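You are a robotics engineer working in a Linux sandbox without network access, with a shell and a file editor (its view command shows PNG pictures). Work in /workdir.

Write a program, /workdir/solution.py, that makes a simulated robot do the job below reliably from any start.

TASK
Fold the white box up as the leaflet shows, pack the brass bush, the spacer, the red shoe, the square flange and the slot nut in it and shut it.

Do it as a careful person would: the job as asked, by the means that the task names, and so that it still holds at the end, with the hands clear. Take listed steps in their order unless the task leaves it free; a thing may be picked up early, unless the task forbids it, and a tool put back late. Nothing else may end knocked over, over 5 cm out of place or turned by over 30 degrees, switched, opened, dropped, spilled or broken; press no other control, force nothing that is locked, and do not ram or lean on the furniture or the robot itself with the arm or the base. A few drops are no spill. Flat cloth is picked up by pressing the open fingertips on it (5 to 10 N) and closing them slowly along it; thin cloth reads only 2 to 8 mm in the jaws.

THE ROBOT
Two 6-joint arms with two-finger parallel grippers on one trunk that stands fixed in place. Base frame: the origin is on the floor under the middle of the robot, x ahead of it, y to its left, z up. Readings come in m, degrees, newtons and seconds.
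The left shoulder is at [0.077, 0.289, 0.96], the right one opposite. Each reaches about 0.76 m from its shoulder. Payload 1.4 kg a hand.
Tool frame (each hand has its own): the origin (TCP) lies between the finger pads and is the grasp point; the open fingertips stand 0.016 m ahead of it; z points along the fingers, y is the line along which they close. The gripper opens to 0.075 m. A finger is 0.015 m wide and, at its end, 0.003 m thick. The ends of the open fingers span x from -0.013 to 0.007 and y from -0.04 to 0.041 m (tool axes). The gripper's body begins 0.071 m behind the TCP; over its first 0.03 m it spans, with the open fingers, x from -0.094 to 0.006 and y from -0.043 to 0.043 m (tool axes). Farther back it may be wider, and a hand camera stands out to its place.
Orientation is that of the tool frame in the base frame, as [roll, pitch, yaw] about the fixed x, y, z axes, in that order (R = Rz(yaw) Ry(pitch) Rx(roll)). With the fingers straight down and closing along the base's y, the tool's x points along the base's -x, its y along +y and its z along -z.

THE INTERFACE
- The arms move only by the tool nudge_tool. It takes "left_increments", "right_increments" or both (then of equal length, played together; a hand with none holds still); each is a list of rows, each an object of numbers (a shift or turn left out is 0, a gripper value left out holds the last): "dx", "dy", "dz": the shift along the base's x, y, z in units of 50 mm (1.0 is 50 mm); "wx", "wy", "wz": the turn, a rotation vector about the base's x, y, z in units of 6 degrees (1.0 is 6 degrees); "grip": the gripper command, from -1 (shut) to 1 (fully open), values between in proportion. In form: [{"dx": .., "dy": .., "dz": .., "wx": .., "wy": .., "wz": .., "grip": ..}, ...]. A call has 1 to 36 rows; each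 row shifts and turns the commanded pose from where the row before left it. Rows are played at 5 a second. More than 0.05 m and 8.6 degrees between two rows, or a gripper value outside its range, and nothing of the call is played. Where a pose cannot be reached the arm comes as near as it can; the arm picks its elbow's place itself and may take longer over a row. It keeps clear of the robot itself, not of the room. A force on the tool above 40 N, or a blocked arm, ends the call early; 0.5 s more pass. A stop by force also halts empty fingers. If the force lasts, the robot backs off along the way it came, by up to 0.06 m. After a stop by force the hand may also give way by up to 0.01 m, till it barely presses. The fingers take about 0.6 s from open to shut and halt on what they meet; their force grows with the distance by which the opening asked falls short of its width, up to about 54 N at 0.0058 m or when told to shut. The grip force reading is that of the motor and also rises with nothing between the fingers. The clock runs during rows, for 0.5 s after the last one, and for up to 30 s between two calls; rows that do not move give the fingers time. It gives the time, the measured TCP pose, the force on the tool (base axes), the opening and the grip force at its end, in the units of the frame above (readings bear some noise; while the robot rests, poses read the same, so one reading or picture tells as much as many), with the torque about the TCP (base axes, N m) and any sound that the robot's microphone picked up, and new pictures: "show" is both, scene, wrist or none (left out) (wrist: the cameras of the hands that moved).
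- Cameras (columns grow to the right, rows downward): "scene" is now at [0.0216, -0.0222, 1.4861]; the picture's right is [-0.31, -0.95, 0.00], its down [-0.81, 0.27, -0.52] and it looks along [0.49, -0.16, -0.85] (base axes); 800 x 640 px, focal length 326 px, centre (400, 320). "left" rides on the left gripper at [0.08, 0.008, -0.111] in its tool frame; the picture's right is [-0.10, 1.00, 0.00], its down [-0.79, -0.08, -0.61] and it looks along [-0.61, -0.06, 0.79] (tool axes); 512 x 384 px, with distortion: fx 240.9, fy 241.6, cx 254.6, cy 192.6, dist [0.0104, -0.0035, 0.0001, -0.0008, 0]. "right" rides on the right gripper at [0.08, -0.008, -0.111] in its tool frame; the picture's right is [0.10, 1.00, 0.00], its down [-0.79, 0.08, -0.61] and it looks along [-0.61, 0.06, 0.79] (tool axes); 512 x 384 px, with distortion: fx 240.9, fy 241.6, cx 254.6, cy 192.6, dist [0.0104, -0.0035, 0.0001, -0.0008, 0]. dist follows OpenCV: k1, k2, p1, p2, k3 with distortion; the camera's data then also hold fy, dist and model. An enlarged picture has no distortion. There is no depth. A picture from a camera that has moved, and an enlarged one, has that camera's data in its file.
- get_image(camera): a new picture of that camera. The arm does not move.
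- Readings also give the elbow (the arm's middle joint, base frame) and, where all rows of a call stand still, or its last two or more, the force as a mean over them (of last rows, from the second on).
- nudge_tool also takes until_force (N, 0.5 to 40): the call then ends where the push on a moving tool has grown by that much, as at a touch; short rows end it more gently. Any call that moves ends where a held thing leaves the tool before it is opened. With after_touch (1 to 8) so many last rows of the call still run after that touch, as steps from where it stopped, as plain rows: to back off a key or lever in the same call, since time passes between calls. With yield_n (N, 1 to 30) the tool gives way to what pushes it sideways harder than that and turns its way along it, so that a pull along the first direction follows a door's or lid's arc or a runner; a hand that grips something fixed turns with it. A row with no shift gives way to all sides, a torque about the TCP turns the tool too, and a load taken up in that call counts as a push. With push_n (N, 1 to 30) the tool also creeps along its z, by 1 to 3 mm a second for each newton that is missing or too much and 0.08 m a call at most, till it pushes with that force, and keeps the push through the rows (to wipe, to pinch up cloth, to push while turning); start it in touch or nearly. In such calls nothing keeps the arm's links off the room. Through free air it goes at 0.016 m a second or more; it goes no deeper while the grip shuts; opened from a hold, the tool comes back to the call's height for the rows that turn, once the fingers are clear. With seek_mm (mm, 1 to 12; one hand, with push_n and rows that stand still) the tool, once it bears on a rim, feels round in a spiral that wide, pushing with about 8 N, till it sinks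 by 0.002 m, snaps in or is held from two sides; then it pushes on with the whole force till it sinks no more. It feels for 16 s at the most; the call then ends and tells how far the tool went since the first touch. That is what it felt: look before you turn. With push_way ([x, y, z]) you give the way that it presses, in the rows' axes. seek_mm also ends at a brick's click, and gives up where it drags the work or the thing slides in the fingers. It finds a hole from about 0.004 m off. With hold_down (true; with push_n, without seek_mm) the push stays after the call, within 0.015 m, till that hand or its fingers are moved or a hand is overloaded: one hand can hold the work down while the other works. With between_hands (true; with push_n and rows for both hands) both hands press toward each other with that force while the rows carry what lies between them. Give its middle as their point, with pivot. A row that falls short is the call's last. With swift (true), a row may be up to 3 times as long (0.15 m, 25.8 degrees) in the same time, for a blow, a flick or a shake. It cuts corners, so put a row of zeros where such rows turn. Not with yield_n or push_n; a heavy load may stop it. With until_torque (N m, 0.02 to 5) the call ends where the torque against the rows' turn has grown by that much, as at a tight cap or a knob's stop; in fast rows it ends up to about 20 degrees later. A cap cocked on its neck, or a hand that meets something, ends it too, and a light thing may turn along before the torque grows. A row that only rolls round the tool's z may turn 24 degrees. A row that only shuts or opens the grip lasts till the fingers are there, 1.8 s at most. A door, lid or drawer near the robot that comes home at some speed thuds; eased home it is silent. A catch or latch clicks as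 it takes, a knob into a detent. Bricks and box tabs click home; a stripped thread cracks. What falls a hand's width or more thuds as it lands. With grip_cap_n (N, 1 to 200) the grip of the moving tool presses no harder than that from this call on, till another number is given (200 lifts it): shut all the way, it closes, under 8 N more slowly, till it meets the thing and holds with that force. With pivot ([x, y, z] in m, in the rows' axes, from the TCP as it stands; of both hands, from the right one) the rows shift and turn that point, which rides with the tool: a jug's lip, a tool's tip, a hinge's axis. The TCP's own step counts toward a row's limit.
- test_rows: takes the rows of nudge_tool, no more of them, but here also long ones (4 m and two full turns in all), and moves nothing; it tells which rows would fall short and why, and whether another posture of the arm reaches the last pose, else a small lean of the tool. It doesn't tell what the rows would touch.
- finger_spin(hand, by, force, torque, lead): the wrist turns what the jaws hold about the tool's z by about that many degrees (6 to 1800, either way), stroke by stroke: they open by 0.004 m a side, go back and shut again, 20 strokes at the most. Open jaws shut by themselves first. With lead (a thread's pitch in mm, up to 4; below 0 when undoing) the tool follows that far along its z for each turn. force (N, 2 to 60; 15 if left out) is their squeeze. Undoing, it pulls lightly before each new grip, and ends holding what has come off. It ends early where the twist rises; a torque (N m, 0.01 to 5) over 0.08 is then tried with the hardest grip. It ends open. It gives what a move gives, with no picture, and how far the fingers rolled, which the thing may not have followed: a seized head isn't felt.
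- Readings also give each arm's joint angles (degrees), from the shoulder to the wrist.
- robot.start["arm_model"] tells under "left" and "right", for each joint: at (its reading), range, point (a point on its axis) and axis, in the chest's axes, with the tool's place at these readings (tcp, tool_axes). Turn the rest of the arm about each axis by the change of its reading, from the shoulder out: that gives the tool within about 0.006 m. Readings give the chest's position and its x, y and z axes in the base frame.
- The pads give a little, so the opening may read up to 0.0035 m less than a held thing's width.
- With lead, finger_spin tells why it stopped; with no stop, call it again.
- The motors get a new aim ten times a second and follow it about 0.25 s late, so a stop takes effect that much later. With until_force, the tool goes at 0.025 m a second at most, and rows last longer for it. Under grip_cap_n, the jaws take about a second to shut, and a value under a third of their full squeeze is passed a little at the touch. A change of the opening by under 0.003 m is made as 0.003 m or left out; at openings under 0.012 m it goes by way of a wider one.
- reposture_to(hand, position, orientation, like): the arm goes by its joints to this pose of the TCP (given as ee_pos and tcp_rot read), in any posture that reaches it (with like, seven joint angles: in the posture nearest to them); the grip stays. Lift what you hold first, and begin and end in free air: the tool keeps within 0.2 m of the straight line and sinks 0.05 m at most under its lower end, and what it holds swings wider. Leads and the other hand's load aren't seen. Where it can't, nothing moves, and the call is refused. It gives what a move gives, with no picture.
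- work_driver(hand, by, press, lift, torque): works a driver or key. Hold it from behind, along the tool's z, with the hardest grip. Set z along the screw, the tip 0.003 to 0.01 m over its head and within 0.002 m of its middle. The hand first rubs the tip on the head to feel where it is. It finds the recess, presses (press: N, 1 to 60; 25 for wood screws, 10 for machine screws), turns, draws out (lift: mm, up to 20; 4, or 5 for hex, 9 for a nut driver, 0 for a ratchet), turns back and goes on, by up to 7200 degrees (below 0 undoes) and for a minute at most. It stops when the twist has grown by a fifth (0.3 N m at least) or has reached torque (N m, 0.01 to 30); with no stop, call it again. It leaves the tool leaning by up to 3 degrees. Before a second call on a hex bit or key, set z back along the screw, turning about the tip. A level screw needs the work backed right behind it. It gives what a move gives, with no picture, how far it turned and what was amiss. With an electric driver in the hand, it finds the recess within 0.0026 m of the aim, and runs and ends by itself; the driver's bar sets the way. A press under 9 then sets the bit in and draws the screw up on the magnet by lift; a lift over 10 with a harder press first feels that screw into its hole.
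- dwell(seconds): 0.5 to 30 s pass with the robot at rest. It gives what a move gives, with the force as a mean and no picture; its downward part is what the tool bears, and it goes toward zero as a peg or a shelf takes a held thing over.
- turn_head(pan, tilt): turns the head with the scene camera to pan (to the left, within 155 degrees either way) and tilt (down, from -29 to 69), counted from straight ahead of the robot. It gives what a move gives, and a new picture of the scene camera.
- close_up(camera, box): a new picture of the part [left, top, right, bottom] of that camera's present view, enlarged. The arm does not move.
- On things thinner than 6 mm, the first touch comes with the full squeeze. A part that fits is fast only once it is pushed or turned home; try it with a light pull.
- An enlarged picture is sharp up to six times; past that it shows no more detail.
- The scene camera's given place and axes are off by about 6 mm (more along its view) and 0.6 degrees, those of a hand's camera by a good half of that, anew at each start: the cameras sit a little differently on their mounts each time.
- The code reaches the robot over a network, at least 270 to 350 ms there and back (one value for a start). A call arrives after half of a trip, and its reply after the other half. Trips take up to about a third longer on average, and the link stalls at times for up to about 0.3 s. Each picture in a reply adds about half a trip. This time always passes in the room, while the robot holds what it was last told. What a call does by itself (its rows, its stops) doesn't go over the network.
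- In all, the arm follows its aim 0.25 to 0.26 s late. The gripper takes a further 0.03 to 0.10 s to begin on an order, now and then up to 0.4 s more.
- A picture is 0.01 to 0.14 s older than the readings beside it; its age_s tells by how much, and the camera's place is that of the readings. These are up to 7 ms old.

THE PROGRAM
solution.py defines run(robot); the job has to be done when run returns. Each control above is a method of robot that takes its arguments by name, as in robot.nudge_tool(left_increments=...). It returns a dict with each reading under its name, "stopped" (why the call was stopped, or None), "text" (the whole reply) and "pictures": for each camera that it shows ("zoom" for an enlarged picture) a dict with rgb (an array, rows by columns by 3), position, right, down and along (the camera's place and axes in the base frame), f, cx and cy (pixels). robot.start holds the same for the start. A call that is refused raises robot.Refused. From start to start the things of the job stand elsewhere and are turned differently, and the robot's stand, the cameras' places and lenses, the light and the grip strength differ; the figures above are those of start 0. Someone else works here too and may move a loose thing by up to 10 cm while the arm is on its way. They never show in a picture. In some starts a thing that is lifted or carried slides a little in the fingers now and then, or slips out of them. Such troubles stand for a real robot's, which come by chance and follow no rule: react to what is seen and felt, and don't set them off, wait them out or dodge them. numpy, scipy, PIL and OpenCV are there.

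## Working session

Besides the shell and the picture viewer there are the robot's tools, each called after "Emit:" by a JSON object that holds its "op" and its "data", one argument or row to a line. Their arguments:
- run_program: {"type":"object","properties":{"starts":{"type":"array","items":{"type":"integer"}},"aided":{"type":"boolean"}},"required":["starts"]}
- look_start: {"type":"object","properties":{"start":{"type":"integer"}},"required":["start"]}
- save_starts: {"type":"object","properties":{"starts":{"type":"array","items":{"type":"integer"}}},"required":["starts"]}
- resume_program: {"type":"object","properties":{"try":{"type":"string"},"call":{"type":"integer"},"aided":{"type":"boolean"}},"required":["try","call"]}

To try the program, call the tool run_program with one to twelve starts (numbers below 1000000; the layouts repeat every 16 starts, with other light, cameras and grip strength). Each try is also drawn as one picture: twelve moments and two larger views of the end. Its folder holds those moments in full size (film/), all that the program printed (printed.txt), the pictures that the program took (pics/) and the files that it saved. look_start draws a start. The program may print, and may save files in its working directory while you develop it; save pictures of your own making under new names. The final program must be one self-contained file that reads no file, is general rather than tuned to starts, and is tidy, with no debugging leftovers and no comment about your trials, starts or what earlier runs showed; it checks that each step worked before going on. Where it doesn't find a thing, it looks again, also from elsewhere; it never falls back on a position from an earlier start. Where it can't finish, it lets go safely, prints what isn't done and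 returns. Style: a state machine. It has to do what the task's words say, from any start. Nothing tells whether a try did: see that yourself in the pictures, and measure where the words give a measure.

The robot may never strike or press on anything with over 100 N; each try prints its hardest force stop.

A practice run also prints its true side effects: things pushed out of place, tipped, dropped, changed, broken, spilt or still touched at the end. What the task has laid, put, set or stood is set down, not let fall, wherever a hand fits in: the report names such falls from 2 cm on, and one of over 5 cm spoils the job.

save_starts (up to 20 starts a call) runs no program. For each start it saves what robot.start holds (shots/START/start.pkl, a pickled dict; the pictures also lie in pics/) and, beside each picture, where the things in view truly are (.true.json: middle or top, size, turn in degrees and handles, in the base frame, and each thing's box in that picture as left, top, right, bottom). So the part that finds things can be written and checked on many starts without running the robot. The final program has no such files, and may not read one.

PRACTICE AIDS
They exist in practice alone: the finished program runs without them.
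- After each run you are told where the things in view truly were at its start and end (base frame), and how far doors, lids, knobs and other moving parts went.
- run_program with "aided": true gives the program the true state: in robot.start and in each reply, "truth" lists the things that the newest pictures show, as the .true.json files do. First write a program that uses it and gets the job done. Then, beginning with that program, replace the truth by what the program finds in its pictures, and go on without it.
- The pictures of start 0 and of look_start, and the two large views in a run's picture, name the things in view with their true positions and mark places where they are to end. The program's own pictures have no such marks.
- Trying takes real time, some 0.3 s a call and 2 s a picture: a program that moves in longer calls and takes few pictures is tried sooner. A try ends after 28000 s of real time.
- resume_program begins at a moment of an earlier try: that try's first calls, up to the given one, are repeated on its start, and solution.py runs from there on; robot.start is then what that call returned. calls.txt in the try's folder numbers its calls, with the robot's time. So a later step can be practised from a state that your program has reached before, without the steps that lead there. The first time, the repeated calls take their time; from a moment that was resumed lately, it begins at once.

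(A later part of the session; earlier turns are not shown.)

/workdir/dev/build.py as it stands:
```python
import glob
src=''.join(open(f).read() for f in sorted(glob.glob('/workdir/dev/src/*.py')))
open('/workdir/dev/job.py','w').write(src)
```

```bash
cd /workdir && cat dev/src/a_base.py dev/src/b_box.py
```

```text
"""Folds the white mailer box, packs five parts in it and shuts it.

The box frame has its origin on the table under the middle of the floor, Y toward the front wall and
Z up. Places in it are given in millimetres, places in the base frame in metres, angles in degrees.
"""
import re
from collections import namedtuple

import cv2
import numpy as np
from scipy.ndimage import gaussian_filter, map_coordinates
from scipy.optimize import least_squares
from scipy.spatial.transform import Rotation

X, Y, Z = np.eye(3)


class Setback(Exception):
    """A step did not work; it may be tried again."""


# ---------------------------------------------------------------------------------------- geometry

def vec(*values):
    return np.array(values, float)


def unit(v):
    return v / np.linalg.norm(v)


def sin(degrees):
    return np.sin(np.radians(degrees))


def cos(degrees):
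    return np.cos(np.radians(degrees))


def wrap(degrees, period=360):
    return (degrees + period / 2) % period - period / 2


def skew(v):
    return np.array([[0, -v[2], v[1]], [v[2], 0, -v[0]], [-v[1], v[0], 0]])


def exp_rot(v):
    return cv2.Rodrigues(np.array(v, float))[0]


def log_rot(R):
    return Rotation.from_matrix(R).as_rotvec()


def turn(axis, degrees):
    return exp_rot(axis * np.radians(degrees))


def tilt(toward, degrees):
    """The turn that swings hanging fingers toward a level direction."""
    return turn(np.cross(toward, Z), degrees)


def hanging(x_axis):
    """Tool orientation with the fingers straight down."""
    return np.c_[x_axis, np.cross(-Z, x_axis), -Z]


def corners(xs, ys, zs):
    return np.array([(x, y, z) for x in xs for y in ys for z in zs], float)


# -------------------------------------------------------------------------------------------- arms

OPEN = 75

# A tool pose in the base frame, the opening in mm (None keeps it) and the wrench that the tool exerts.
Way = namedtuple("Way", "p R gap load", defaults=(None, np.zeros(6)))


def fingertip(R, y=0.0):
    """The lowest point of a finger's end (tool axes, mm) at the place y along the jaws."""
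    return vec(np.clip(-40 * R[2, 0], -6, 6), y, 16)


def hand_hulls(gap):
    """Convex pieces of a hand (tool axes, mm): two fingers, rail, motor and camera."""
    sections = ((16, -6, 6.5, 0, 3), (-35, -53, 7, 1, 17), (-54, -95, 7.5, 2, 24), (-72, -95, 7.5, 2, 27))
    fingers = [np.vstack([corners((x0, x1), (side * (gap / 2 + y0), side * (gap / 2 + y1)), (z,))
                          for z, x0, x1, y0, y1 in sections]) for side in (1, -1)]
    return fingers + [corners((-95, 8), (-43, 43), (-92, -65)), corners((-74, -14), (-30, 30), (-190, -92)),
                      corners((-14, 95), (-20, 20), (-132, -100))]


class Arm:
    """Kinematics of one arm, a fitted model of how it differs from its readings, and its command."""

    JOINTS = [0, 1, 3, 4, 5, 6]
    STIFFNESS = vec(320, 360, 320, 16, 14, 10)
    SEED = vec(20, 20, 100, 50, 90, 0)

    def __init__(self, name, start):
        model, chest = start["arm_model"][name], vec(*start["chest position"])
        self.name = name
        self.zero, self.range, self.points, axes = (
            np.array(model[key], float)[self.JOINTS] for key in ("at", "range", "point", "axis"))
        self.points += chest
        self.axes = axes / np.linalg.norm(axes, axis=1)[:, None]
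        self.tcp = model["tcp"] + chest
        self.tool = Rotation.from_matrix(np.transpose(model["tool_axes"])).as_matrix()
        self.errors = np.zeros(24)
        self.views = []
        self.update(start)
        self.yield_command()

    def update(self, reply):
        self.q = vec(*reply[self.name + "_joint angles"])[self.JOINTS]
        self.gap = 1000 * reply[self.name + "_finger_gap"]
        self.read = (vec(*reply[self.name + "_ee_pos"]),
                     Rotation.from_euler("xyz", reply[self.name + "_tcp_rot"], degrees=True).as_matrix())

    def yield_command(self):
        """Takes the present pose as the commanded one, as the robot does after a stop."""
        self.command, self.aim = self.read, self.pose()

    def pose(self):
        error = self.error(self.q)
        return Way(self.read[0] + error[3:], exp_rot(error[:3]) @ self.read[1])

    def chain(self, q):
        R, t, points, axes = np.eye(3), np.zeros(3), [], []
        for point, axis, angle in zip(self.points, self.axes, np.radians(q - self.zero)):
            points.append(R @ point + t)
            axes.append(R @ axis)
            step = exp_rot(axes[-1] * angle)
            R, t = step @ R, step @ (t - points[-1]) + points[-1]
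        p, points, axes = R @ self.tcp + t, np.array(points), np.array(axes)
        return p, R @ self.tool, points, np.vstack([np.cross(axes, p - points).T, axes.T])

    def solve(self, p, R, q=SEED):
        """Joint angles for a pose as read, and whether they reach it."""
        weight = vec(1, 1, 1, 0.2, 0.2, 0.2)
        for _ in range(60):
            now_p, now_R, _, J = self.chain(q)
            miss = weight * np.r_[p - now_p, log_rot(R @ now_R.T)]
            if np.linalg.norm(miss) < 1e-4:
                break
            J = J * weight[:, None]
            step = np.degrees(J.T @ np.linalg.solve(J @ J.T + 1e-4 * np.eye(6), miss))
            q, before = np.clip(q + step * min(1, 20 / np.abs(step).max()), *self.range.T), q
            if np.abs(q - before).max() < 1e-2:
                break
        return q, np.linalg.norm(miss) < 1e-3

    def basis(self, q):
        """Turn and shift of the hand per unit of joint offset, sag, shoulder error and camera mount."""
        p, R, points, J = self.chain(q)
        masses = ((1, 1.3, points[1:3].mean(0)), (2, 1.0, points[2:4].mean(0)), (3, 0.45, points[4]),
                  (4, 0.4, points[5]), (5, 0.7, p + R @ vec(-0.04, 0, -0.09)))
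        gravity = [sum(-9.8 * mass * (at - points[j]) @ np.cross(Z, J[3:, j]) for link, mass, at in masses
                       if link >= j) for j in range(6)]
        J, one, none = np.roll(J, 3, 0), np.eye(3), np.zeros((3, 3))
        return np.hstack([J * 0.03, J * gravity * [0, 0.001, 0.001, 0.008, 0.008, 0.008],
                          np.vstack([one, -skew(p - self.points[0])]) * 0.012, np.vstack([none, one]) * 0.008,
                          np.vstack([R, skew(R @ vec(0.08, 0, -0.111)) @ R]) * 0.006, np.vstack([none, R]) * 0.005])

    def error(self, q):
        return self.basis(q)[:, :18] @ self.errors[:18]

    def learn(self, correction, weight):
        """Refits the error model with one more measured correction of the hand camera's pose."""
        self.views.append((weight @ self.basis(self.q), weight @ correction))
        A, b = (np.concatenate(part) for part in zip(*self.views))
        self.errors = np.linalg.solve(A.T @ A + np.eye(len(self.errors)), A.T @ b)

    def order(self, way, q=SEED):
        """The pose to command so that the tool truly stands at a way and exerts its load."""
        for _ in range(2):
            error = self.error(q)
            p, R = way.p - error[3:], exp_rot(-error[:3]) @ way.R
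            q, reached = self.solve(p, R, q)
        J = self.chain(q)[3]
        give = J @ (J.T @ way.load / self.STIFFNESS)
        return (p + give[:3], exp_rot(give[3:]) @ R), q, reached

    def margin(self, ways):
        """The least room in degrees that the joints have at these ways; below zero if out of reach."""
        least, q = 90.0, self.SEED
        for way in ways:
            _, q, reached = self.order(way, q)
            if not reached:
                return -1.0
            least = min(least, *(q - self.range[:, 0]), *(self.range[:, 1] - q), q[2] - 20)
        return least

    def above(self, way, height):
        """An unloaded way some millimetres over this one, drawn toward the shoulder where reach is short."""
        inward = unit((self.points[0] - way.p) * (1, 1, 0))
        options = [Way(way.p + (Z + share * inward) * height / 1000, way.R, way.gap) for share in (0, 0.15, 0.3, 0.6)]
        return next((option for option in options if self.margin([option]) > 3), options[-1])

    def effort(self):
        """The force that the tool exerts, from how far the joints give."""
        J = self.chain(self.q)[3]
        lag = np.r_[self.command[0] - self.read[0], log_rot(self.command[1] @ self.read[1].T)]
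        weight = 1 / vec(0.8, 1.0, 0.8, 0.15, 0.12, 0.1)
        torque = self.STIFFNESS * np.linalg.solve(J, lag)
        return np.linalg.lstsq(J[:3].T * weight[:, None], torque * weight, rcond=None)[0]


# --------------------------------------------------------------------------------------------- box

CARD = 2.8
Panel = namedtuple("Panel", "parent hinge out outline")


def make_panels():
    """The flat blank: each panel's parent, a point of its crease, the way it sticks out, its outline."""
    def both(half):
        return half + [(-x, y) for x, y in half[::-1]]

    panels = {
        "floor": (None, (0, 0), Y, both([(86.5, -81.5), (86.5, 81.5)])),
        "front": ("floor", (0, 81.5), Y, both([(87, 81.5), (87, 130.7)])),
        "top": ("front", (0, 130.7), Y, both([(83.4, 130.7), (83.4, 137.4)])),
        "inner": ("top", (0, 137.4), Y,
                  both([(83.4, 137.4), (81.2, 183.7), (65, 183.7), (63, 186.6), (31, 186.6), (29, 183.7)])),
        "back": ("floor", (0, -81.5), -Y, both([(86.5, -130.9), (86.5, -81.5)])),
        "lid": ("back", (0, -130.9), -Y, both([(82.5, -284), (82.5, -130.9)])),
        "tuck": ("lid", (0, -284), -Y, both([(65.4, -323), (76.4, -284)]))}
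    for sign, side in ((1, "far"), (-1, "near")):
        for name, parent, (hinge_x, hinge_y), out, outline in (
                (side, "floor", (86.5, 0), sign * X, [(86.5, -78.5), (135.7, -78.5), (135.7, 78.5), (86.5, 78.5)]),
                (side + " front ear", side, (86.5, 78.5), Y,
                 [(89.7, 78.5), (133.7, 78.5), (133.7, 117.5), (124.3, 137.6), (89.7, 137.6)]),
                (side + " back ear", side, (86.5, -78.5), -Y,
                 [(89.7, -135), (124.3, -135), (133.7, -114.5), (133.7, -78.5), (89.7, -78.5)]),
                (side + " wing", "lid", (82.5, -215), sign * X,
                 [(82.5, -136.5), (82.5, -277), (122.6, -261), (122.6, -181), (114, -165), (106, -153),
                  (98, -145), (90, -139.5)])):
            panels[name] = (parent, (sign * hinge_x, hinge_y), out, [(sign * x, y) for x, y in outline][::sign])
    return {name: Panel(parent, vec(*hinge, CARD / 2), out, np.array(outline, "f4"))
            for name, (parent, hinge, out, outline) in panels.items()}


def make_rim(step=3):
    """Points on the panels' outlines: panel number, place, outward normal and whether the card is cut there."""
    slots = [np.array([(x - 18, 72.4), (x - 18, 76.7), (x + 18, 76.7), (x + 18, 72.4)], "f4") for x in (47, -47)]
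    rim = []
    for number, outline in [*enumerate(panel.outline for panel in PANELS.values()), *((0, slot) for slot in slots)]:
        for a, b in zip(outline, np.roll(outline, -1, 0)):
            count = int(np.linalg.norm(b - a) / step)
            normal = unit(b - a)[::-1] * (1, -1)
            for k in range(count):
                point = a + (b - a) * (k + 0.5) / count
                beyond = tuple(map(float, point + 0.6 * normal))
                cut = any(outline is slot for slot in slots) or all(
                    cv2.pointPolygonTest(panel.outline, beyond, False) < 0 for panel in PANELS.values())
                rim.append((number, *point, *normal, cut))
    rim = np.array(rim)
    flat = np.zeros((len(rim), 1))
    return rim[:, 0].astype(int), np.c_[rim[:, 1:3], flat + CARD / 2], np.c_[rim[:, 3:5], flat], rim[:, 5] > 0


def make_chart():
    """The number of the panel at each millimetre of the flat blank, 255 beside it."""
    chart = np.full((700, 700), 255, "u1")
    for number, panel in enumerate(PANELS.values()):
        cv2.fillPoly(chart, [((panel.outline + 350) * 16).astype("i4")], number, shift=4)
    return chart


PANELS = make_panels()
RIM_PANEL, RIM_POINT, RIM_NORMAL, RIM_CUT = make_rim()
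CHART = make_chart()


def set_after(peak):
    """The angle that a crease keeps after it was bent this far."""
    return 0.6 * max(peak - 15, 0)


def crease_moment(angle, length):
    """N mm that it takes to bend a crease of this length on beyond an angle."""
    return 1.2 * length * np.radians(0.4 * angle + 9)


class Box:
    """Where the box stands and how far each crease is bent."""

    def __init__(self, x, y, yaw, table, angles=None):
        self.origin, self.yaw, self.R = vec(x, y, table), yaw, turn(Z, yaw)
        self.angles = dict(angles or {})

    def changed(self, shift=(0, 0, 0), **angles):
        return Box(*(self.origin[:2] + shift[:2]), self.yaw + shift[2], self.origin[2], {**self.angles, **angles})

    def place(self, point):
        return self.origin + point @ self.R.T / 1000

    def local(self, p):
        return 1000 * (p - self.origin) @ self.R

    def way(self, point, R, tip, force=np.zeros(3), gap=None):
        """The way that puts a point of the tool (tip) on a point of the box and exerts a force there."""
        R, force = self.R @ R, self.R @ force
        lever = R @ tip / 1000
        return Way(self.place(point) - lever, R, gap, np.r_[force, np.cross(lever, force)])

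    def frames(self):
        """For each panel the turn and shift from the flat blank to its present place in the box frame."""
        frames = {None: (np.eye(3), np.zeros(3))}
        for name, panel in PANELS.items():
            R, t = frames[panel.parent]
            bend = tilt(panel.out, self.angles.get(name, 0))
            frames[name] = R @ bend, R @ (panel.hinge - bend @ panel.hinge) + t
        return tuple(np.array(part) for part in zip(*(frames[name] for name in PANELS)))

    def covers(self, eye, targets):
        """For rays from the eye to targets (box frame), the share of the way at which they first meet card."""
        first = np.full(len(targets), np.inf)
        for number, (R, t) in enumerate(zip(*self.frames())):
            start, along = (eye - t) @ R, (targets - eye) @ R
            share = (CARD / 2 * (1 + np.sign(start[2] - CARD / 2)) - start[2]) / (along[:, 2] + 1e-9)
            column, row = np.clip(np.round(start[:2] + share[:, None] * along[:, :2]) + 350, 0, 699).astype(int).T
            first = np.where((CHART[row, column] == number) & (share > 0), np.minimum(first, share), first)
        return first
```

```bash
cd /workdir && cat dev/src/c_vision.py dev/src/d_cell.py
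```

```text
# ------------------------------------------------------------------------------------------ vision

def project(camera, points):
    ray = (points - camera["position"]) @ np.c_[camera["right"], camera["down"], camera["along"]]
    depth = np.maximum(ray[..., 2], 1e-3)
    x, y = ray[..., 0] / depth, ray[..., 1] / depth
    if "dist" in camera:
        k1, k2, p1, p2 = camera["dist"][:4]
        r = np.minimum(x * x + y * y, 4)
        grow = 1 + k1 * r + k2 * r * r
        x, y = x * grow + 2 * p1 * x * y + p2 * (r + 2 * x * x), y * grow + p1 * (r + 2 * y * y) + 2 * p2 * x * y
    return np.stack([camera["cx"] - 0.5 + camera["f"] * x, camera["cy"] - 0.5 + camera.get("fy", camera["f"]) * y], -1)


def corrected(camera, correction, about):
    """The camera turned about a point by the first three numbers and shifted by the last three."""
    R = exp_rot(correction[:3])
    return dict(camera, position=R @ (camera["position"] - about) + about + correction[3:],
                **{axis: R @ camera[axis] for axis in ("right", "down", "along")})


def sample(image, uv):
    return map_coordinates(image, [uv[..., 1], uv[..., 0]], order=1, mode="nearest")


def paint_hull(mask, camera, points):
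    ahead = (points - camera["position"]) @ camera["along"] > 0.01
    if ahead.sum() > 2:
        hull = cv2.convexHull(np.clip(project(camera, points[ahead]), -2e4, 2e4).astype("i4"))
        cv2.fillConvexPoly(mask, hull, 1)


class View:
    """A picture with its camera's best known pose and a mask of what the robot itself hides."""

    def __init__(self, camera, hulls):
        self.camera = camera
        self.white = np.log(gaussian_filter(camera["rgb"][..., 2].astype("f4"), 0.7) + 12)
        hidden = np.zeros(self.white.shape, "u1")
        for hull in hulls:
            paint_hull(hidden, camera, hull)
        self.hidden = cv2.dilate(hidden, np.ones((15, 15), "u1"))
        self.hidden[:4] = self.hidden[-4:] = self.hidden[:, :4] = self.hidden[:, -4:] = 1

    def shows(self, uv):
        return sample(self.hidden, uv) == 0

    def rim(self, box, chosen, outward=0.0):
        """Places of rim points on the faces that are turned to the camera, in the box frame."""
        R, t = (part[RIM_PANEL[chosen]] for part in box.frames())
        points = np.einsum("nij,nj->ni", R, RIM_POINT[chosen] + outward * RIM_NORMAL[chosen]) + t
        facing = np.sign(((box.local(self.camera["position"]) - points) * R[:, :, 2]).sum(1))
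        return points + R[:, :, 2] * facing[:, None] * CARD / 2

    def outline(self, box):
        """The rim points at which white card should be seen to end."""
        eye, every = box.local(self.camera["position"]), np.arange(len(RIM_PANEL))
        points, beyond = self.rim(box, every), self.rim(box, every, 4.0)
        sight = eye - points
        distance = np.linalg.norm(sight, axis=1)
        in_view = (1 - box.covers(eye, points)) * distance < 4
        normal = box.frames()[0][RIM_PANEL, :, 2]
        broad = np.abs((sight * normal).sum(1)) > 0.12 * distance
        cut_shows = RIM_CUT & ((sight * (beyond - points)).sum(1) > 1.4 * distance)
        return every[in_view & broad & (cut_shows | np.isinf(box.covers(eye, beyond)))]

    def contrast(self, box, chosen, width, camera=None):
        """How much whiter the picture is inside than outside at each rim point; nan where it is hidden."""
        inner, outer = (project(camera or self.camera, box.place(self.rim(box, chosen, outward)))
                        for outward in (-width, width))
        step = np.clip(sample(self.white, inner) - sample(self.white, outer), -0.3, 0.3) / 0.3
        return np.where(self.shows(inner) & self.shows(outer), step, np.nan)

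    def edges(self, box, camera, reach):
        """The rim points that have an edge within reach (pixels), with that edge's place and normal."""
        chosen = self.outline(box)
        points, beyond = self.rim(box, chosen), self.rim(box, chosen, 1.0)
        along = np.cross(box.frames()[0][RIM_PANEL[chosen], :, 2], beyond - points)
        uv, uv_along, uv_beyond = (project(camera, box.place(p)) for p in (points, points + along, beyond))
        normal = (uv_along - uv)[:, ::-1] * (1, -1)
        normal *= np.sign(((uv_beyond - uv) * normal).sum(1, keepdims=True)) / (
            np.linalg.norm(normal, axis=1, keepdims=True) + 1e-9)
        offsets = np.arange(-reach - 1, reach + 1.01, 0.5)
        profile = sample(self.white, uv[:, None] + offsets[None, :, None] * normal[:, None])
        drop, offsets = profile[:, :-4] - profile[:, 4:], offsets[2:-2]
        peaks = (drop >= np.roll(drop, 1, 1)) & (drop >= np.roll(drop, -1, 1))
        best = np.argmax(np.minimum(drop, 0.35) * np.exp(-0.5 * (offsets / reach) ** 2) * peaks, 1)
        best = best.clip(1, len(offsets) - 2)
        before, peak, after = (drop[np.arange(len(best)), best + k] for k in (-1, 0, 1))
        offset = offsets[best] + 0.25 * np.clip((before - after) / np.minimum(before - 2 * peak + after, -1e-6), -2, 2)
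        found = self.shows(uv) & (peak > 0.08)
        return chosen[found], (uv + offset[:, None] * normal)[found], normal[found], self.shows(uv).sum()

    def fit(self, model, spread, coarse):
        """Fits numbers of known spread so that model(numbers) = (box, camera) matches the picture's edges.

        Returns the numbers, their information matrix and the share of the outline that matched.
        """
        numbers, width = np.zeros(len(spread)), spread / 2
        chosen, random = self.outline(model(numbers)[0])[::2], np.random.default_rng(0)
        for band in (12, 9, 6, 4) if coarse else ():
            tries = numbers + random.normal(size=(120, len(spread))) * width * (np.arange(120) > 0)[:, None]
            scores = [np.nansum(self.contrast(box, chosen, band, camera)) for box, camera in map(model, tries)]
            best = tries[np.argsort(scores)[-12:]]
            numbers, width = best.mean(0), best.std(0) * 1.1
        for reach in (10, 8, 6, 4, 3, 2):
            chosen, target, normal, expected = self.edges(*model(numbers), reach)
            if len(chosen) < 30:
                return numbers, np.diag(spread ** -2), 0.0

            def misses(scaled):
                box, camera = model(scaled * spread)
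                uv = project(camera, box.place(self.rim(box, chosen)))
                return np.r_[((uv - target) * normal).sum(1), scaled]

            result = least_squares(misses, numbers / spread, loss="cauchy", f_scale=reach / 4, max_nfev=8)
            numbers = result.x * spread
        jacobian = result.jac / spread
        return numbers, jacobian.T @ jacobian, (np.abs(result.fun[:len(chosen)]) < 1.2).sum() / expected


# ------------------------------------------------------------------------------------------ motion

class Cell:
    """The robot: moves along ways and pictures with corrected cameras."""

    def __init__(self, robot):
        self.robot = robot
        self.left, self.right = Arm("left", robot.start), Arm("right", robot.start)
        self.arms = self.left, self.right
        self.scene = robot.start["pictures"]["scene"]
        self.scene_error = np.zeros(6)
        self.clicks = 0

    def call(self, control, **arguments):
        try:
            reply = getattr(self.robot, control)(**arguments)
        except self.robot.Refused as refusal:
            raise Setback(f"{control} was refused: {refusal}") from None
        self.clicks += str(reply.get("heard")).count("click")
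        if "left_ee_pos" in reply:
            for arm in self.arms:
                arm.update(reply)
        return reply

    def plan(self, arm, ways, step, swing):
        """Commands that go through the ways on straight lines, by at most step (mm) and swing (degrees) each."""
        commands, start, q = [], arm.aim, arm.q
        for goal in ways:
            shift, spin, load = goal.p - start.p, log_rot(goal.R @ start.R.T), goal.load - start.load
            count = int(0.98 + max(0.5, 1000 * np.linalg.norm(shift) / step, np.degrees(np.linalg.norm(spin)) / swing,
                                   np.linalg.norm(load[:3]) / 5))
            for share in np.arange(1, count + 1) / count:
                way = Way(start.p + share * shift, exp_rot(share * spin) @ start.R, None, start.load + share * load)
                order, q, reached = arm.order(way, q)
                if not reached:
                    raise Setback(f"the {arm.name} arm cannot reach far enough")
                commands.append(Way(*order, goal.gap))
            start = goal
        return commands

    def play(self, arm, commands, carrying=False, **options):
        """Sends commands as rows. Card that springs out of the jaws ends a call; the rest is then sent anew."""
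        while commands:
            rows, owners, (p, R) = [], [], arm.command
            for number, command in enumerate(commands[:30]):
                delta = np.r_[(command.p - p) / 0.05, np.degrees(log_rot(command.R @ R.T)) / 6]
                parts = int(1.02 + max(np.linalg.norm(delta[:3]), np.linalg.norm(delta[3:]) / 1.4))
                if len(rows) + parts > 36:
                    break
                row = dict(zip(("dx", "dy", "dz", "wx", "wy", "wz"), map(float, delta / parts)))
                if command.gap is not None:
                    row["grip"] = float(np.clip(2 * command.gap / OPEN - 1, -1, 1))
                rows, owners, (p, R) = rows + [row] * parts, owners + [number] * parts, command[:2]
            reply = self.call("nudge_tool", **{arm.name + "_increments": rows}, **options)
            trouble = reply["stopped"] or next((f"{key}: {reply[key]}" for key in reply if "reach" in key), None)
            if not trouble:
                arm.command, commands = (p, R), commands[owners[-1] + 1:]
                continue
            arm.yield_command()
            row = re.search(r"row (\d+).*left the tool", trouble)
            if carrying or not row:
                raise Setback(f"a move was stopped ({trouble})")
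            commands = commands[owners[int(row[1]) - 1]:]

    def move(self, arm, ways, step=30, swing=7, rest=0, **options):
        commands = self.plan(arm, ways, step, swing)
        self.play(arm, commands + commands[-1:] * rest, **options)
        arm.aim = ways[-1]._replace(gap=None)

    def travel(self, arm, goal, then=(), **options):
        """Swings the joints evenly to a way in free air, without dipping under the line between the ends."""
        def lowest(way):
            return way.p[2] + (np.vstack(hand_hulls(OPEN)) @ way.R[2]).min() / 1000

        _, end, reached = arm.order(goal)
        if not reached:
            raise Setback(f"the {arm.name} arm cannot reach far enough")
        begin, ways = arm.order(arm.aim, arm.q)[1], []
        count = int(np.abs(end - begin).max() / 12) + 1
        for share in np.arange(1, count) / count:
            q = begin + share * (end - begin)
            (p, R), error = arm.chain(q)[:2], arm.error(q)
            way = Way(p + error[3:], exp_rot(error[:3]) @ R, goal.gap)
            dip = (1 - share) * lowest(arm.aim) + share * lowest(goal) - lowest(way)
            raised = way._replace(p=way.p + Z * max(dip, 0))
            ways.append(raised if arm.order(raised, q)[2] else way)
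        self.move(arm, [*ways, goal], step=40, **options)
        if then:
            self.move(arm, then)

    def rise(self, arm, height):
        """Takes the load off, then lifts the hand by some millimetres."""
        eased = [arm.aim._replace(load=np.zeros(6))] * 2 if arm.aim.load.any() else []
        self.move(arm, [*eased, arm.above(arm.aim, height)])

    def park(self, arm):
        """Swings the arm out to its side, where it hides nothing from the scene camera."""
        self.travel(arm, Way(*arm.chain(vec(-45, 0, 95, 72, 90, 0))[:2]))

    def hulls(self):
        """Convex pieces of both arms in the base frame."""
        cube, pieces = corners(*[(-0.045, 0.045)] * 3), []
        for arm in self.arms:
            hand, joints = arm.pose(), arm.chain(arm.q)[2]
            pieces += [hand.p + hull @ hand.R.T / 1000 for hull in hand_hulls(arm.gap)]
            pieces += [np.vstack([a + cube, b + cube]) for a, b in zip(joints[1:-1], joints[2:])]
        return pieces

    def hand_view(self, arm):
        camera = self.call("get_image", camera=arm.name)["pictures"][arm.name]
        own, hulls = 9 * self.arms.index(arm), self.hulls()
        return View(corrected(camera, arm.basis(arm.q) @ arm.errors, arm.read[0]),
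                    hulls[own:own + 3] + hulls[9 - own:18 - own])

    def scene_view(self, middle=None, radius=0.0):
        """A new picture of the scene camera, or of its part round a point."""
        if middle is None:
            camera = self.call("get_image", camera="scene")["pictures"]["scene"]
        else:
            half = self.scene["f"] * radius / np.linalg.norm(middle - self.scene["position"])
            u, v = project(self.scene, middle)
            window = [float(edge) for edge in (u - half, v - 0.8 * half, u + half, v + 0.8 * half)]
            camera = self.call("close_up", camera="scene", box=window)["pictures"]["zoom"]
        return View(corrected(camera, self.scene_error, self.scene["position"]), self.hulls())

    def face(self, point):
        """Turns the head to a point."""
        ray = point - self.scene["position"]
        pan, down = np.degrees([np.arctan2(ray[1], ray[0]), np.arctan2(-ray[2], np.hypot(*ray[:2]))])
        self.scene = self.call("turn_head", pan=float(pan), tilt=float(min(down, 69)))["pictures"]["scene"]
```

```bash
cd /workdir && cat dev/src/e_job.py; cat dev/harness.py
```

```text
# --------------------------------------------------------------------------------------------- job

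class Job(Cell):
    def __init__(self, robot):
        super().__init__(robot)
        self.box = None

    def ground(self, point):
        """How low a finger can go at a point of the box frame."""
        return 0.0 if self.box.place(point)[0] > self.edge - 0.015 else -4.0

    # ---- postures

    def posture(self, arm, options, needs):
        """The first of the options for which the arm reaches all ways that needs(option) gives."""
        margins = []
        for option in options:
            margins.append(arm.margin(needs(option)))
            if margins[-1] > 12:
                return option
        if max(margins) < 0:
            raise Setback(f"the {arm.name} arm cannot reach the box")
        return options[int(np.argmax(margins))]

    def inward(self, arm, lean):
        """Jaws across the box, fingers leaning from the arm's own end of the box toward its middle."""
        own = Y if arm is self.left else -Y
        return tilt(-own, lean) @ hanging(own)

    def hold(self, arm, x, y):
        """Pins the floor to the table with the shut fingers."""
        def way(R, height, push=0):
            return self.box.way(vec(x, y, height), R, fingertip(R), -push * Z, 0)

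        options = [tilt(X, ahead) @ self.inward(arm, lean) for lean in (43, 50, 35) for ahead in (0, 12)]
        R = self.posture(arm, options, lambda R: [way(R, 0), way(R, 90)])
        self.travel(arm, way(R, 90))
        self.move(arm, [way(R, 15), way(R, 8), way(R, CARD - 1, 3), way(R, CARD - 1, 3), way(R, CARD - 1, 30)],
                  grip_cap_n=10)

    def calibrate(self, arm, spots):
        """Learns the arm's errors from hand camera pictures of the blank."""
        for point, R in spots:
            way = self.box.way(point, R, fingertip(R), gap=OPEN)
            if arm.margin([way]) < 3:
                continue
            self.travel(arm, way, rest=2)
            self.check_hand(arm)

    def check_hand(self, arm):
        view, hand, known = self.hand_view(arm), arm.pose().p, len(arm.views)
        spread = np.repeat([0.08, 0.02], 3) / min(1 + known, 5)
        correction, information, match = view.fit(
            lambda numbers: (self.box, corrected(view.camera, numbers, hand)), spread, known < 4)
        if match > 0.6:
            doubt = 4 * np.linalg.inv(information) + np.diag(np.repeat([0.002, 0.0007], 3) ** 2)
            arm.learn(arm.basis(arm.q) @ arm.errors + correction, np.linalg.cholesky(np.linalg.inv(doubt)).T)
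        return correction, match

    def slide(self, goal):
        """Drags the blank toward a goal with the open fingertips; it turns with them only while it slides."""
        arm, start, push = self.right, self.box, 12
        shift = np.r_[(goal.origin - start.origin)[:2], goal.yaw - start.yaw]
        spot, detour = vec(0, -20, CARD - 1), np.clip(0.0028 * abs(shift[2]) - np.linalg.norm(shift[:2]) / 2, 0, 0.05)
        path = [start.changed(share * shift - detour * (1 - abs(2 * share - 1)) * Y) for share in np.linspace(0, 1, 13)]

        def way(box, R, height=0, force=np.zeros(3)):
            return box.way(spot + height * Z, R, fingertip(R), force @ box.R, OPEN)

        options = [turn(Z, yaw) @ tilt(X, 12) @ hanging(-X) for yaw in (0, 25, -25)]
        R = self.posture(arm, options, lambda R: [way(box, R, height) for box in path[::6] for height in (0, 70)])
        self.travel(arm, way(start, R, 70))
        self.move(arm, [way(start, R, 12), way(start, R, 0, -3 * Z), way(start, R, 0, -push * Z)]
                  + [way(box, R, 0, push * (0.8 * unit(box.origin - before.origin) - Z))
                     for before, box in zip(path, path[1:])], step=12, rest=1)
        self.move(arm, [way(goal, R, 0, -push * Z)])
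        self.rise(arm, 70)
        self.park(arm)

    # ---- flaps

    def prise(self, arm, hinge, out, length, R, squeeze=18):
        """Sets a first bend into a flap that lies flat, so that its edge stays off the table.

        One finger stands on the card behind the crease, the other is drawn against the flap's edge, and
        the hand rocks on the standing finger.
        """
        outer, wide = np.sign(R[:, 1] @ out), length + 18

        def way(rock, gap, push=0, height=CARD - 0.5, jaws=None):
            rocked = tilt(out, rock) @ R
            foot = hinge * (1, 1, 0) - 11 * out + height * Z
            return self.box.way(foot, rocked, fingertip(rocked, -outer * gap / 2), -push * Z, jaws)

        rock = next((rock for rock in (28, 24, 20, 17) if arm.margin([way(rock, length + 11)]) > 3), 14)
        self.travel(arm, arm.above(way(-3, wide, jaws=wide), 80))
        for _ in range(1 if rock > 20 else 2):
            self.move(arm, [way(-3, wide, height=14), way(-3, wide, height=7), way(-3, wide, 4), way(-3, wide, 4),
                            way(-3, wide, 25)])
            self.move(arm, [way(-3, length + 11, 25, jaws=0)], rest=3, grip_cap_n=18)
            held = arm.gap
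            if not length < held < wide - 2:
                raise Setback("the finger missed the flap's edge")
            self.move(arm, [way(6, held, 25)], swing=4)
            self.move(arm, [way(rock, held, 25)], swing=4, grip_cap_n=squeeze)
            slipped = arm.gap < length - 25
            self.move(arm, [way(rock, wide, 15, jaws=wide)] * 2 + [way(rock, wide), way(rock, wide, height=14)],
                      grip_cap_n=200)
            if slipped:
                raise Setback("the flap's edge slipped off the finger")

    def arc(self, hinge, out, length, crease, R, angle, push=True, extra=0):
        """The way at which the outer finger holds a flap at this angle: first by its edge, then by its back."""
        along, behind = cos(angle) * out + sin(angle) * Z, sin(angle) * out - cos(angle) * Z
        if angle < 90:
            point = hinge + length * along + CARD / 2 * behind
            point[2] = np.clip(point[2] - 13, self.ground(point), 0.7 * length)
            force = -np.interp(angle, (45, 80), (6, 4.5)) * out
        else:
            radius = min(0.7 * length / sin(min(angle, 150)), length - 11)
            point = hinge + radius * along + CARD / 2 * behind
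            force = -(crease_moment(angle, crease) / radius + 1 + extra) * behind
        return self.box.way(point, R, fingertip(R, np.sign(R[:, 1] @ out) * OPEN / 2), force * push, OPEN)

    def sweep(self, arm, hinge, out, length, crease, R, angles):
        """Gets the outer finger behind the raised edge of a flap and takes it through the angles."""
        tip, start = fingertip(R, np.sign(R[:, 1] @ out) * OPEN / 2), hinge * (1, 1, 0) + (length + 6) * out
        ground = self.ground(start - 10 * out)
        self.move(arm, [self.box.way(start + height * Z, R, tip, gap=OPEN) for height in (20, 20, 6, ground, ground)])
        self.move(arm, [self.arc(hinge, out, length, crease, R, angle) for angle in angles], step=15, rest=1)

    def crease(self, arm, name, length, crease, peak, options, hinge=None, extra=0, squeeze=18):
        """Bends a flap that lies flat to the peak angle and lets it spring back."""
        out, hinge = PANELS[name].out, PANELS[name].hinge if hinge is None else hinge

        def needs(R):
            middle = hinge + length / 2 * out
            return [self.box.way(middle + height * Z, tilt(out, rock) @ R, fingertip(R))
                    for rock, height in ((-10, 20), (15, 10))]

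        R = self.posture(arm, options, needs)
        self.prise(arm, hinge, out, length, R, squeeze)
        R = tilt(out, -8) @ R
        self.sweep(arm, hinge, out, length, crease, R, np.r_[0, np.arange(10, peak, 12)])
        self.move(arm, [self.arc(hinge, out, length, crease, R, peak, extra=extra)], rest=2)
        self.move(arm, [self.arc(hinge, out, length + 4, crease, R, angle, False)
                        for angle in np.linspace(peak - 10, set_after(peak) - 15, 5)])
        self.rise(arm, 55)
        self.box.angles[name] = set_after(peak)

    def fold_ear(self, arm, side, end, peak):
        """Takes an ear round with one finger, then pinches it against its side to set the crease."""
        name, lean = f"{side} {end} ear", self.box.angles[side]
        outward, hinge, flat = PANELS[side].out, PANELS[name].hinge, PANELS[name].out
        root = hinge + 13 * (cos(lean) * outward + sin(lean) * Z)
        inward = cos(lean) * Z - sin(lean) * outward

        def way(R, angle, gap, clear=0, height=0):
            along, behind = cos(angle) * flat + sin(angle) * inward, sin(angle) * flat - cos(angle) * inward
            point = root + 37 * along + (clear + 3 + 4 * sin(angle)) * behind
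            point[2] = root[2] + height
            return self.box.way(point, R, fingertip(R, -np.sign(R[:, 1] @ outward) * gap / 2), gap=gap)

        def pinch(R, gap):
            return self.box.way(root - 34 * flat - max(gap - 6, 0) / 2 * outward, R, fingertip(R), gap=gap)

        def upright(R, height):
            point = vec(0, 0, height) + 85 * outward + 45 * flat
            return self.box.way(point, R, fingertip(R, np.sign(R[:, 1] @ outward) * 35), gap=70)

        first = self.box.angles[name]
        options = [tilt(-outward, ahead) @ self.inward(arm, lean) for ahead in (10, 3, -5) for lean in (40, 30, 50)]
        R = self.posture(arm, options, lambda R: [way(R, first, 0, 18, 65), way(R, first, 0, 18), pinch(R, 0), way(R, 90, 70, 10, 65)])
        self.travel(arm, way(R, first, 0, 18, 65), grip_cap_n=200)
        self.move(arm, [way(R, first, 0, 18)] * 2 + [way(R, angle, 0) for angle in np.linspace(first, 60, 7)]
                  + [way(R, 70, gap) for gap in (18, 36, 54, 70, 70)] + [way(R, angle, 70) for angle in (85, 100, 115, 130, 140)], step=15)
        gap = CARD + 40 * np.tan(np.radians(180 - peak)) if peak < 170 else 0
        self.move(arm, [pinch(R, gap)], rest=4)
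        self.move(arm, [way(R, angle, 70) for angle in (150, 135, 120, 100, 75)], grip_cap_n=200)
        self.rise(arm, 55)
        start = upright(R, 36)
        aside = start.p + self.box.R @ outward * 0.025
        self.move(arm, [start._replace(p=aside + 0.035 * Z), start._replace(p=aside), start, start, start._replace(p=aside)])
        self.rise(arm, 45)
        self.box.angles[name] = set_after(peak)

    # ---- states

    def survey(self):
        for arm in self.arms:
            self.park(arm)
        self.face(vec(0.45, -0.1, 0.74))
        self.locate()
        self.calibrate(self.right, [(vec(x, y, 110), turn(Z, yaw) @ tilt(X, lean) @ hanging(-X))
                                    for x, y, yaw, lean in ((-60, -120, 0, 0), (-60, -60, 50, 15), (-90, -40, -30, 15))])
        self.park(self.right)
        return self.drag

    def drag(self):
        for _ in range(3):
            if np.linalg.norm(self.goal.origin - self.box.origin) < 0.012 and abs(self.goal.yaw - self.box.yaw) < 4:
                break
            self.slide(self.goal)
            self.locate()
        return self.measure

    def measure(self):
        self.calibrate(self.right, [(vec(x, y, z), R) for x, y, z, R in (
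            (0, -230, 90, self.inward(self.right, 0)), (-90, -200, 80, tilt(-X, 10) @ self.inward(self.right, 5)),
            (-90, -60, 110, self.inward(self.right, 20)), (90, -60, 110, tilt(X, 12) @ self.inward(self.right, 25)),
            (0, -270, 90, tilt(-Y, -15) @ tilt(X, 15) @ hanging(-X)))])
        self.park(self.right)
        self.calibrate(self.left, [(vec(x, y, z), R) for x, y, z, R in (
            (-40, 140, 110, tilt(-Y, 10) @ tilt(X, 15) @ hanging(-X)), (-90, 130, 100, self.inward(self.left, 10)),
            (0, 100, 110, self.inward(self.left, 25)), (90, 110, 110, tilt(X, 20) @ self.inward(self.left, 25)),
            (0, 80, 100, tilt(-Y, 35) @ tilt(X, 15) @ hanging(-X)), (-60, 40, 100, turn(Z, 40) @ self.inward(self.left, 25)),
            (0, 150, 80, tilt(X, 25) @ hanging(-X)))])
        return self.fold_sides

    def fold_sides(self):
        self.hold(self.left, 0, 68)
        for side in ("far", "near"):
            options = [self.inward(self.right, lean) for lean in (20, 30, 38, 45)]
            hinge = PANELS[side].hinge - 45 * Y
            self.crease(self.right, side, 49.2, 157, 160, options, hinge, 20)
            self.box.angles.update({f"{side} {end} ear": -38 for end in ("front", "back")})
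        self.rise(self.left, 80)
        return self.fold_front_ears

    def fold_front_ears(self):
        self.locate()
        self.hold(self.right, 0, -60)
        for side in ("far", "near"):
            self.fold_ear(self.left, side, "front", 152)
        return self.crease_inner

    def crease_inner(self):
        self.locate()
        options = [tilt(X, lean) @ hanging(-X) for lean in (15, 22, 30, 38)]
        self.crease(self.left, "top", 53, 167, 150, options, squeeze=11)
        self.box.angles.update(inner=0)
        return self.raise_front

    def raise_front(self):
        self.locate()
        arm = self.left

        def way(option, front, gap, clear=0, pull=0):
            base, share = option
            lean = self.box.angles["top"] + self.box.angles["inner"] - 90 + share * front
            R = tilt(Y, lean) @ base
            foot = PANELS["front"].hinge + 49.2 * (cos(front) * Y + sin(front) * Z)
            return self.box.way(foot + (28 + clear) * (cos(lean) * Z - sin(lean) * Y), R, fingertip(R),
                                pull * (cos(front) * Z - sin(front) * Y), gap)

        options = [(tilt(X, lean) @ hanging(-X), share) for share in (0.8, 0.6, 0.4) for lean in (18, 26, 34)]
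        option = self.posture(arm, options, lambda option: [way(option, 0, 40, 60), way(option, 0, 40), way(option, 48, 40)])
        self.travel(arm, way(option, 0, 40, 60))
        self.move(arm, [way(option, 0, 40), way(option, 0, 0)], rest=4, grip_cap_n=20)
        self.move(arm, [way(option, front, None, pull=2) for front in (10, 20, 30, 40, 48)], rest=2)
        self.move(arm, [way(option, 35, None), way(option, 22, None)] + [way(option, 22, 40)] * 3 + [way(option, 22, 40, 45)], grip_cap_n=200)
        self.rise(arm, 25)
        return self.roll_front

    def roll_front(self):
        self.locate()
        arm = self.left

        def way(base, slant, gap, height, y=82, push=4, down=0, jaws=None):
            R = tilt(-Y, slant) @ base
            return self.box.way(vec(0, y, height), R, fingertip(R, np.sign(R[:, 1] @ Y) * gap / 2),
                                -push * Y - down * Z, gap if jaws is None else jaws)

        options = [tilt(X, lean) @ hanging(-X) for lean in (10, 18, 26, 34)]
        base = self.posture(arm, options, lambda R: [way(R, 45, OPEN, 3, 130), way(R, 45, OPEN, 44), way(R, 0, 10, 5),
                                                     way(R, 0, 30, 80)])
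        self.travel(arm, way(base, 45, OPEN, 75, 150, 0))
        self.move(arm, [way(base, 45, OPEN, height, y, push) for y, height, push in (
            (145, 12, 0), (142, 3, 0), (128, 3, 0), (114, 4, 3), (107, 14, 4), (101, 25, 4), (92, 34, 5), (81, 38, 4))],
            step=15, rest=2)
        self.move(arm, [way(base, 45, gap, 38) for gap in (66, 58, 50, 42)])
        self.move(arm, [way(base, slant, gap, height, down=down) for slant, gap, height, down in (
            (35, 38, 35, 0), (20, 34, 31, 2), (10, 32, 26, 5), (0, 30, 18, 10))], swing=5)
        self.move(arm, [way(base, 0, gap, 14, 83, 1, 14) for gap in (26, 26, 26, 22, 22)])
        self.clicks = 0
        for squeeze in (25, 7):
            self.move(arm, [way(base, 0, 10, 10, 83, 1, 3, jaws=0)], rest=5, grip_cap_n=squeeze)
        self.move(arm, [way(base, 0, 20, 10, 88, 0, 0)], rest=3)
        self.move(arm, [way(base, 0, 10, 3, 83, 0, 0, jaws=0)], rest=3, grip_cap_n=10)
        self.move(arm, [way(base, 0, 10, 2, 83, 0, 20, jaws=0)])
        self.box.angles.update(front=90, top=83, inner=97, far=89, near=89, **{"far front ear": 90, "near front ear": 90})
        self.rise(self.right, 90)
        return self.fold_back_ears

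    def fold_back_ears(self):
        for side in ("far", "near"):
            self.fold_ear(self.right, side, "back", 156)
        self.move(self.left, [self.left.aim._replace(gap=30, load=np.zeros(6))], rest=2, grip_cap_n=200)
        self.rise(self.left, 80)
        return self.fold_wings

    def fold_wings(self):
        self.park(self.right)
        self.locate()
        self.hold(self.left, 0, -110)
        for side in ("far", "near"):
            options = [self.inward(self.right, lean) for lean in (20, 12, 30, 38)]
            self.crease(self.right, side + " wing", 40.1, 140, 178, options, PANELS[side + " wing"].hinge - 12 * Y, 4)
        return self.fold_tuck

    def fold_tuck(self):
        options = [tilt(X, lean) @ hanging(-X) for lean in (15, 22, 30, 8)]
        self.crease(self.right, "tuck", 39, 153, 178, options, extra=4)
        return self.raise_lid

    def raise_lid(self):
        return None


def run(robot):
    job = Job(robot)
    state = job.survey
    while state:
        state = state()
"""Development harness: checkpoints, truth log, optional truth in place of vision."""
import sys,pickle,os,traceback,time
sys.path.insert(0,'/workdir/dev')
exec(open('/workdir/dev/build.py').read())
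import job
from job import *
np.set_printoptions(precision=1,suppress=True,linewidth=200)
TRUE={'front wall':'front','wall top':'top','inner wall':'inner','back wall':'back','lid':'lid','left side':'far','right side':'near','left front ear':'far front ear','right front ear':'near front ear','left back ear':'far back ear','right back ear':'near back ear','left lid wing':'far wing','right lid wing':'near wing','lid flap':'tuck'}
SHORT={'far front ear':'fF','near front ear':'nF','far back ear':'fB','near back ear':'nB','far wing':'fW','near wing':'nW'}
class Tap:
    def __init__(s,robot,n=0): s.r=robot; s.n=n; s.start=robot.start; s.Refused=robot.Refused; s.T={}; s.last=robot.start; s.shots=[]; s.sounds=''; s.note(robot.start)
    def note(s,r):
        s.now={x['name'].replace('white box ',''):x for x in r.get('truth') or []}; s.T.update(s.now)
    def __getattr__(s,k):
        def f(**a):
            r=getattr(s.r,k)(**a); s.n+=1; s.note(r); s.sounds+=str(r.get('heard') or '')+(' STOP:'+r['stopped'][11:70] if r.get('stopped') else '')
            if 'left_ee_pos' in r: s.last=r
            return r
        return f
LOG=None
def log(*a): print(*a,file=LOG,flush=True)
class Dev(Job):
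    truthful=True
    def angles(s,fresh=True):
        T=s.robot.now if fresh else s.robot.T
        return {TRUE.get(n,n):t['now'] for n,t in T.items() if 'now' in t}
    def true_box(s):
        T=s.robot.T; b=T['white box']; yaw=wrap(b['yaw']-180); now=s.robot.now
        P=[(PANELS[TRUE[n]].hinge[:2]*([1,1]),np.array(now[n]['pivot'][:2])) for n in('front wall','back wall','left side','right side') if n in now]
        if len(P)>1:
            a=np.array([p for p,_ in P]); c=np.array([p for _,p in P])*1000; a0=a-a.mean(0); c0=c-c.mean(0)
            y=np.degrees(np.arctan2((a0[:,0]*c0[:,1]-a0[:,1]*c0[:,0]).sum(),(a0*c0).sum())); yaw=yaw+np.clip(y-yaw,-.5,.5)*.7
        return Box(*b['centre'][:2],yaw,.74,s.angles(False))
    def brief(s):
        T=s.robot.now; o=''
        if 'white box' in T and s.box: b=T['white box']; d=s.box.local(np.array(b['centre'])).round().astype(int); y=wrap(b['yaw']-180-s.box.yaw); o=(f"box{d} {y:.0f}" if abs(d).max()>1 or abs(y)>1 else '')+(f" tilt{b['tilt']}" if b['tilt'] else '')
        A=s.angles(); old=s.__dict__.setdefault('seen',{})
        o+=' '+' '.join(f'{SHORT.get(n,n)}={v:.0f}' for n,v in A.items() if abs(v-old.get(n,0))>.7)
        old.update({n:v for n,v in A.items() if abs(v-old.get(n,0))>.7})
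        return o
    def play(s,arm,commands,**k):
        f=sys._getframe(1)
        if f.f_code.co_name=='move': f=f.f_back
        name=f.f_code.co_name; n=s.fine.get(name,999)
        def show():
            p=arm.pose(); b=s.box or Box(0,0,0,.74); snd=s.robot.sounds; s.robot.sounds=''
            tips=sorted([b.local(p.p+p.R@fingertip(p.R,y*arm.gap/2)/1000).round().astype(int) for y in((-1,1) if arm.gap>8 else (0,))],key=lambda t:t[2])
            log(s.robot.n,f'{name}:{f.f_lineno}',arm.name[0],*tips,f'g{arm.gap:.1f}','F',(arm.effort()@b.R).round().astype(int),s.brief(),snd,f'APART {s.apart():.0f}'*int(s.apart()<20))
            if s.film and s.box and name in s.film: s.peek()
            if name in s.probe: s.err(arm)
        for i in range(0,len(commands),n):
            try: super().play(arm,commands[i:i+n],**k)
            finally:
                if not(name in('travel','rise') and s.quiet): show()
    def apart(s):
        H=s.hulls(); axes=np.vstack([np.eye(3),s.left.pose().R.T,s.right.pose().R.T]).T
        return 1000*min(np.maximum((a@axes).min(0)-(b@axes).max(0),(b@axes).min(0)-(a@axes).max(0)).max() for a in H[:5] for b in H[9:14])
    def err(s,arm):
        v=s.hand_view(arm); h=arm.pose(); b=s.true_box()
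        x,i,m=v.fit(lambda n:(b,corrected(v.camera,n,h.p+h.R@[0,0,.016])),np.repeat([.03,.008],3),False)
        log('   err',np.degrees(x[:3]),x[3:]*1000@b.R,round(m,2),'sd',1000*np.sqrt(np.diag(np.linalg.inv(i)))[3:])
    def peek(s,r=.17):
        s.scene_view(s.box.place(vec(*s.focus)),r)
    def keep(s,kind,v):
        s.robot.shots.append(dict(n=s.robot.n,kind=kind,cam=v.camera,hidden=v.hidden,T=dict(s.robot.T),now=list(s.robot.now),box=s.box and (s.box.origin,s.box.yaw,dict(s.box.angles))))
    def locate(s,*a,**k):
        if not s.truthful:
            r=super().locate(*a,**k); log(s.robot.n,'locate',s.box.origin*1000,round(s.box.yaw,1),s.brief()); return r
        v=s.scene_view(s.box.place(vec(0,-50,0)) if s.box else vec(.45,-.25,.74),.3 if s.box else .45)
        s.keep('scene',v); b=s.true_box()
        if s.box: b.angles=s.box.angles
        else: b.angles={}
        s.box=b; log(s.robot.n,'locate',b.origin*1000,round(b.yaw,1),s.brief())
    def check_hand(s,arm):
        x,m=super().check_hand(arm); log(s.robot.n,'hand',arm.name[0],np.degrees(x[:3]),x[3:]*1000,round(m,2)); return x,m
def run(robot,resume=None,stop=None,film=(),focus=(0,30,20),truthful=True,quiet=True,goal=(.44,-.12,2),cls=None,edge=.35,fine={},probe=()):
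    global LOG
    LOG=open('log.txt','w'); saves={}; cls=cls or Dev
    if resume:
        saves=pickle.load(open(f'/workdir/runs/{resume[0]}/saves.pkl','rb')); saves={k:v for k,v in saves.items() if k<=resume[1]}
        name,blob=saves[resume[1]]; j=cls.__new__(cls); j.__dict__.update(pickle.loads(blob)); T=j.robot; j.robot=Tap(robot,resume[1]); j.robot.T={**T,**j.robot.T}
    else:
        j=cls(Tap(robot)); name='survey'; j.goal=Box(*goal,.74); j.edge=edge
    j.__dict__.setdefault('clicks',0); j.fine=fine; j.probe=probe; j.film,j.focus,j.truthful,j.quiet=film,focus,truthful,quiet
    try:
        while name:
            saves[j.robot.n]=(name,pickle.dumps({**j.__dict__,'robot':j.robot.T})); log('==',name,j.robot.n,j.robot.last.get('time_s'))
            if name==stop: break
            nxt=getattr(j,name)(); name=nxt and nxt.__name__
    except Setback as e: log('SETBACK',e); print('SETBACK',e)
    except Exception: log(traceback.format_exc()); print('EXCEPTION')
    finally:
        if j.box: j.peek(); log('end',j.angles())
        pickle.dump(saves,open('saves.pkl','wb')); pickle.dump(j.robot.shots,open('shots.pkl','wb'))
```

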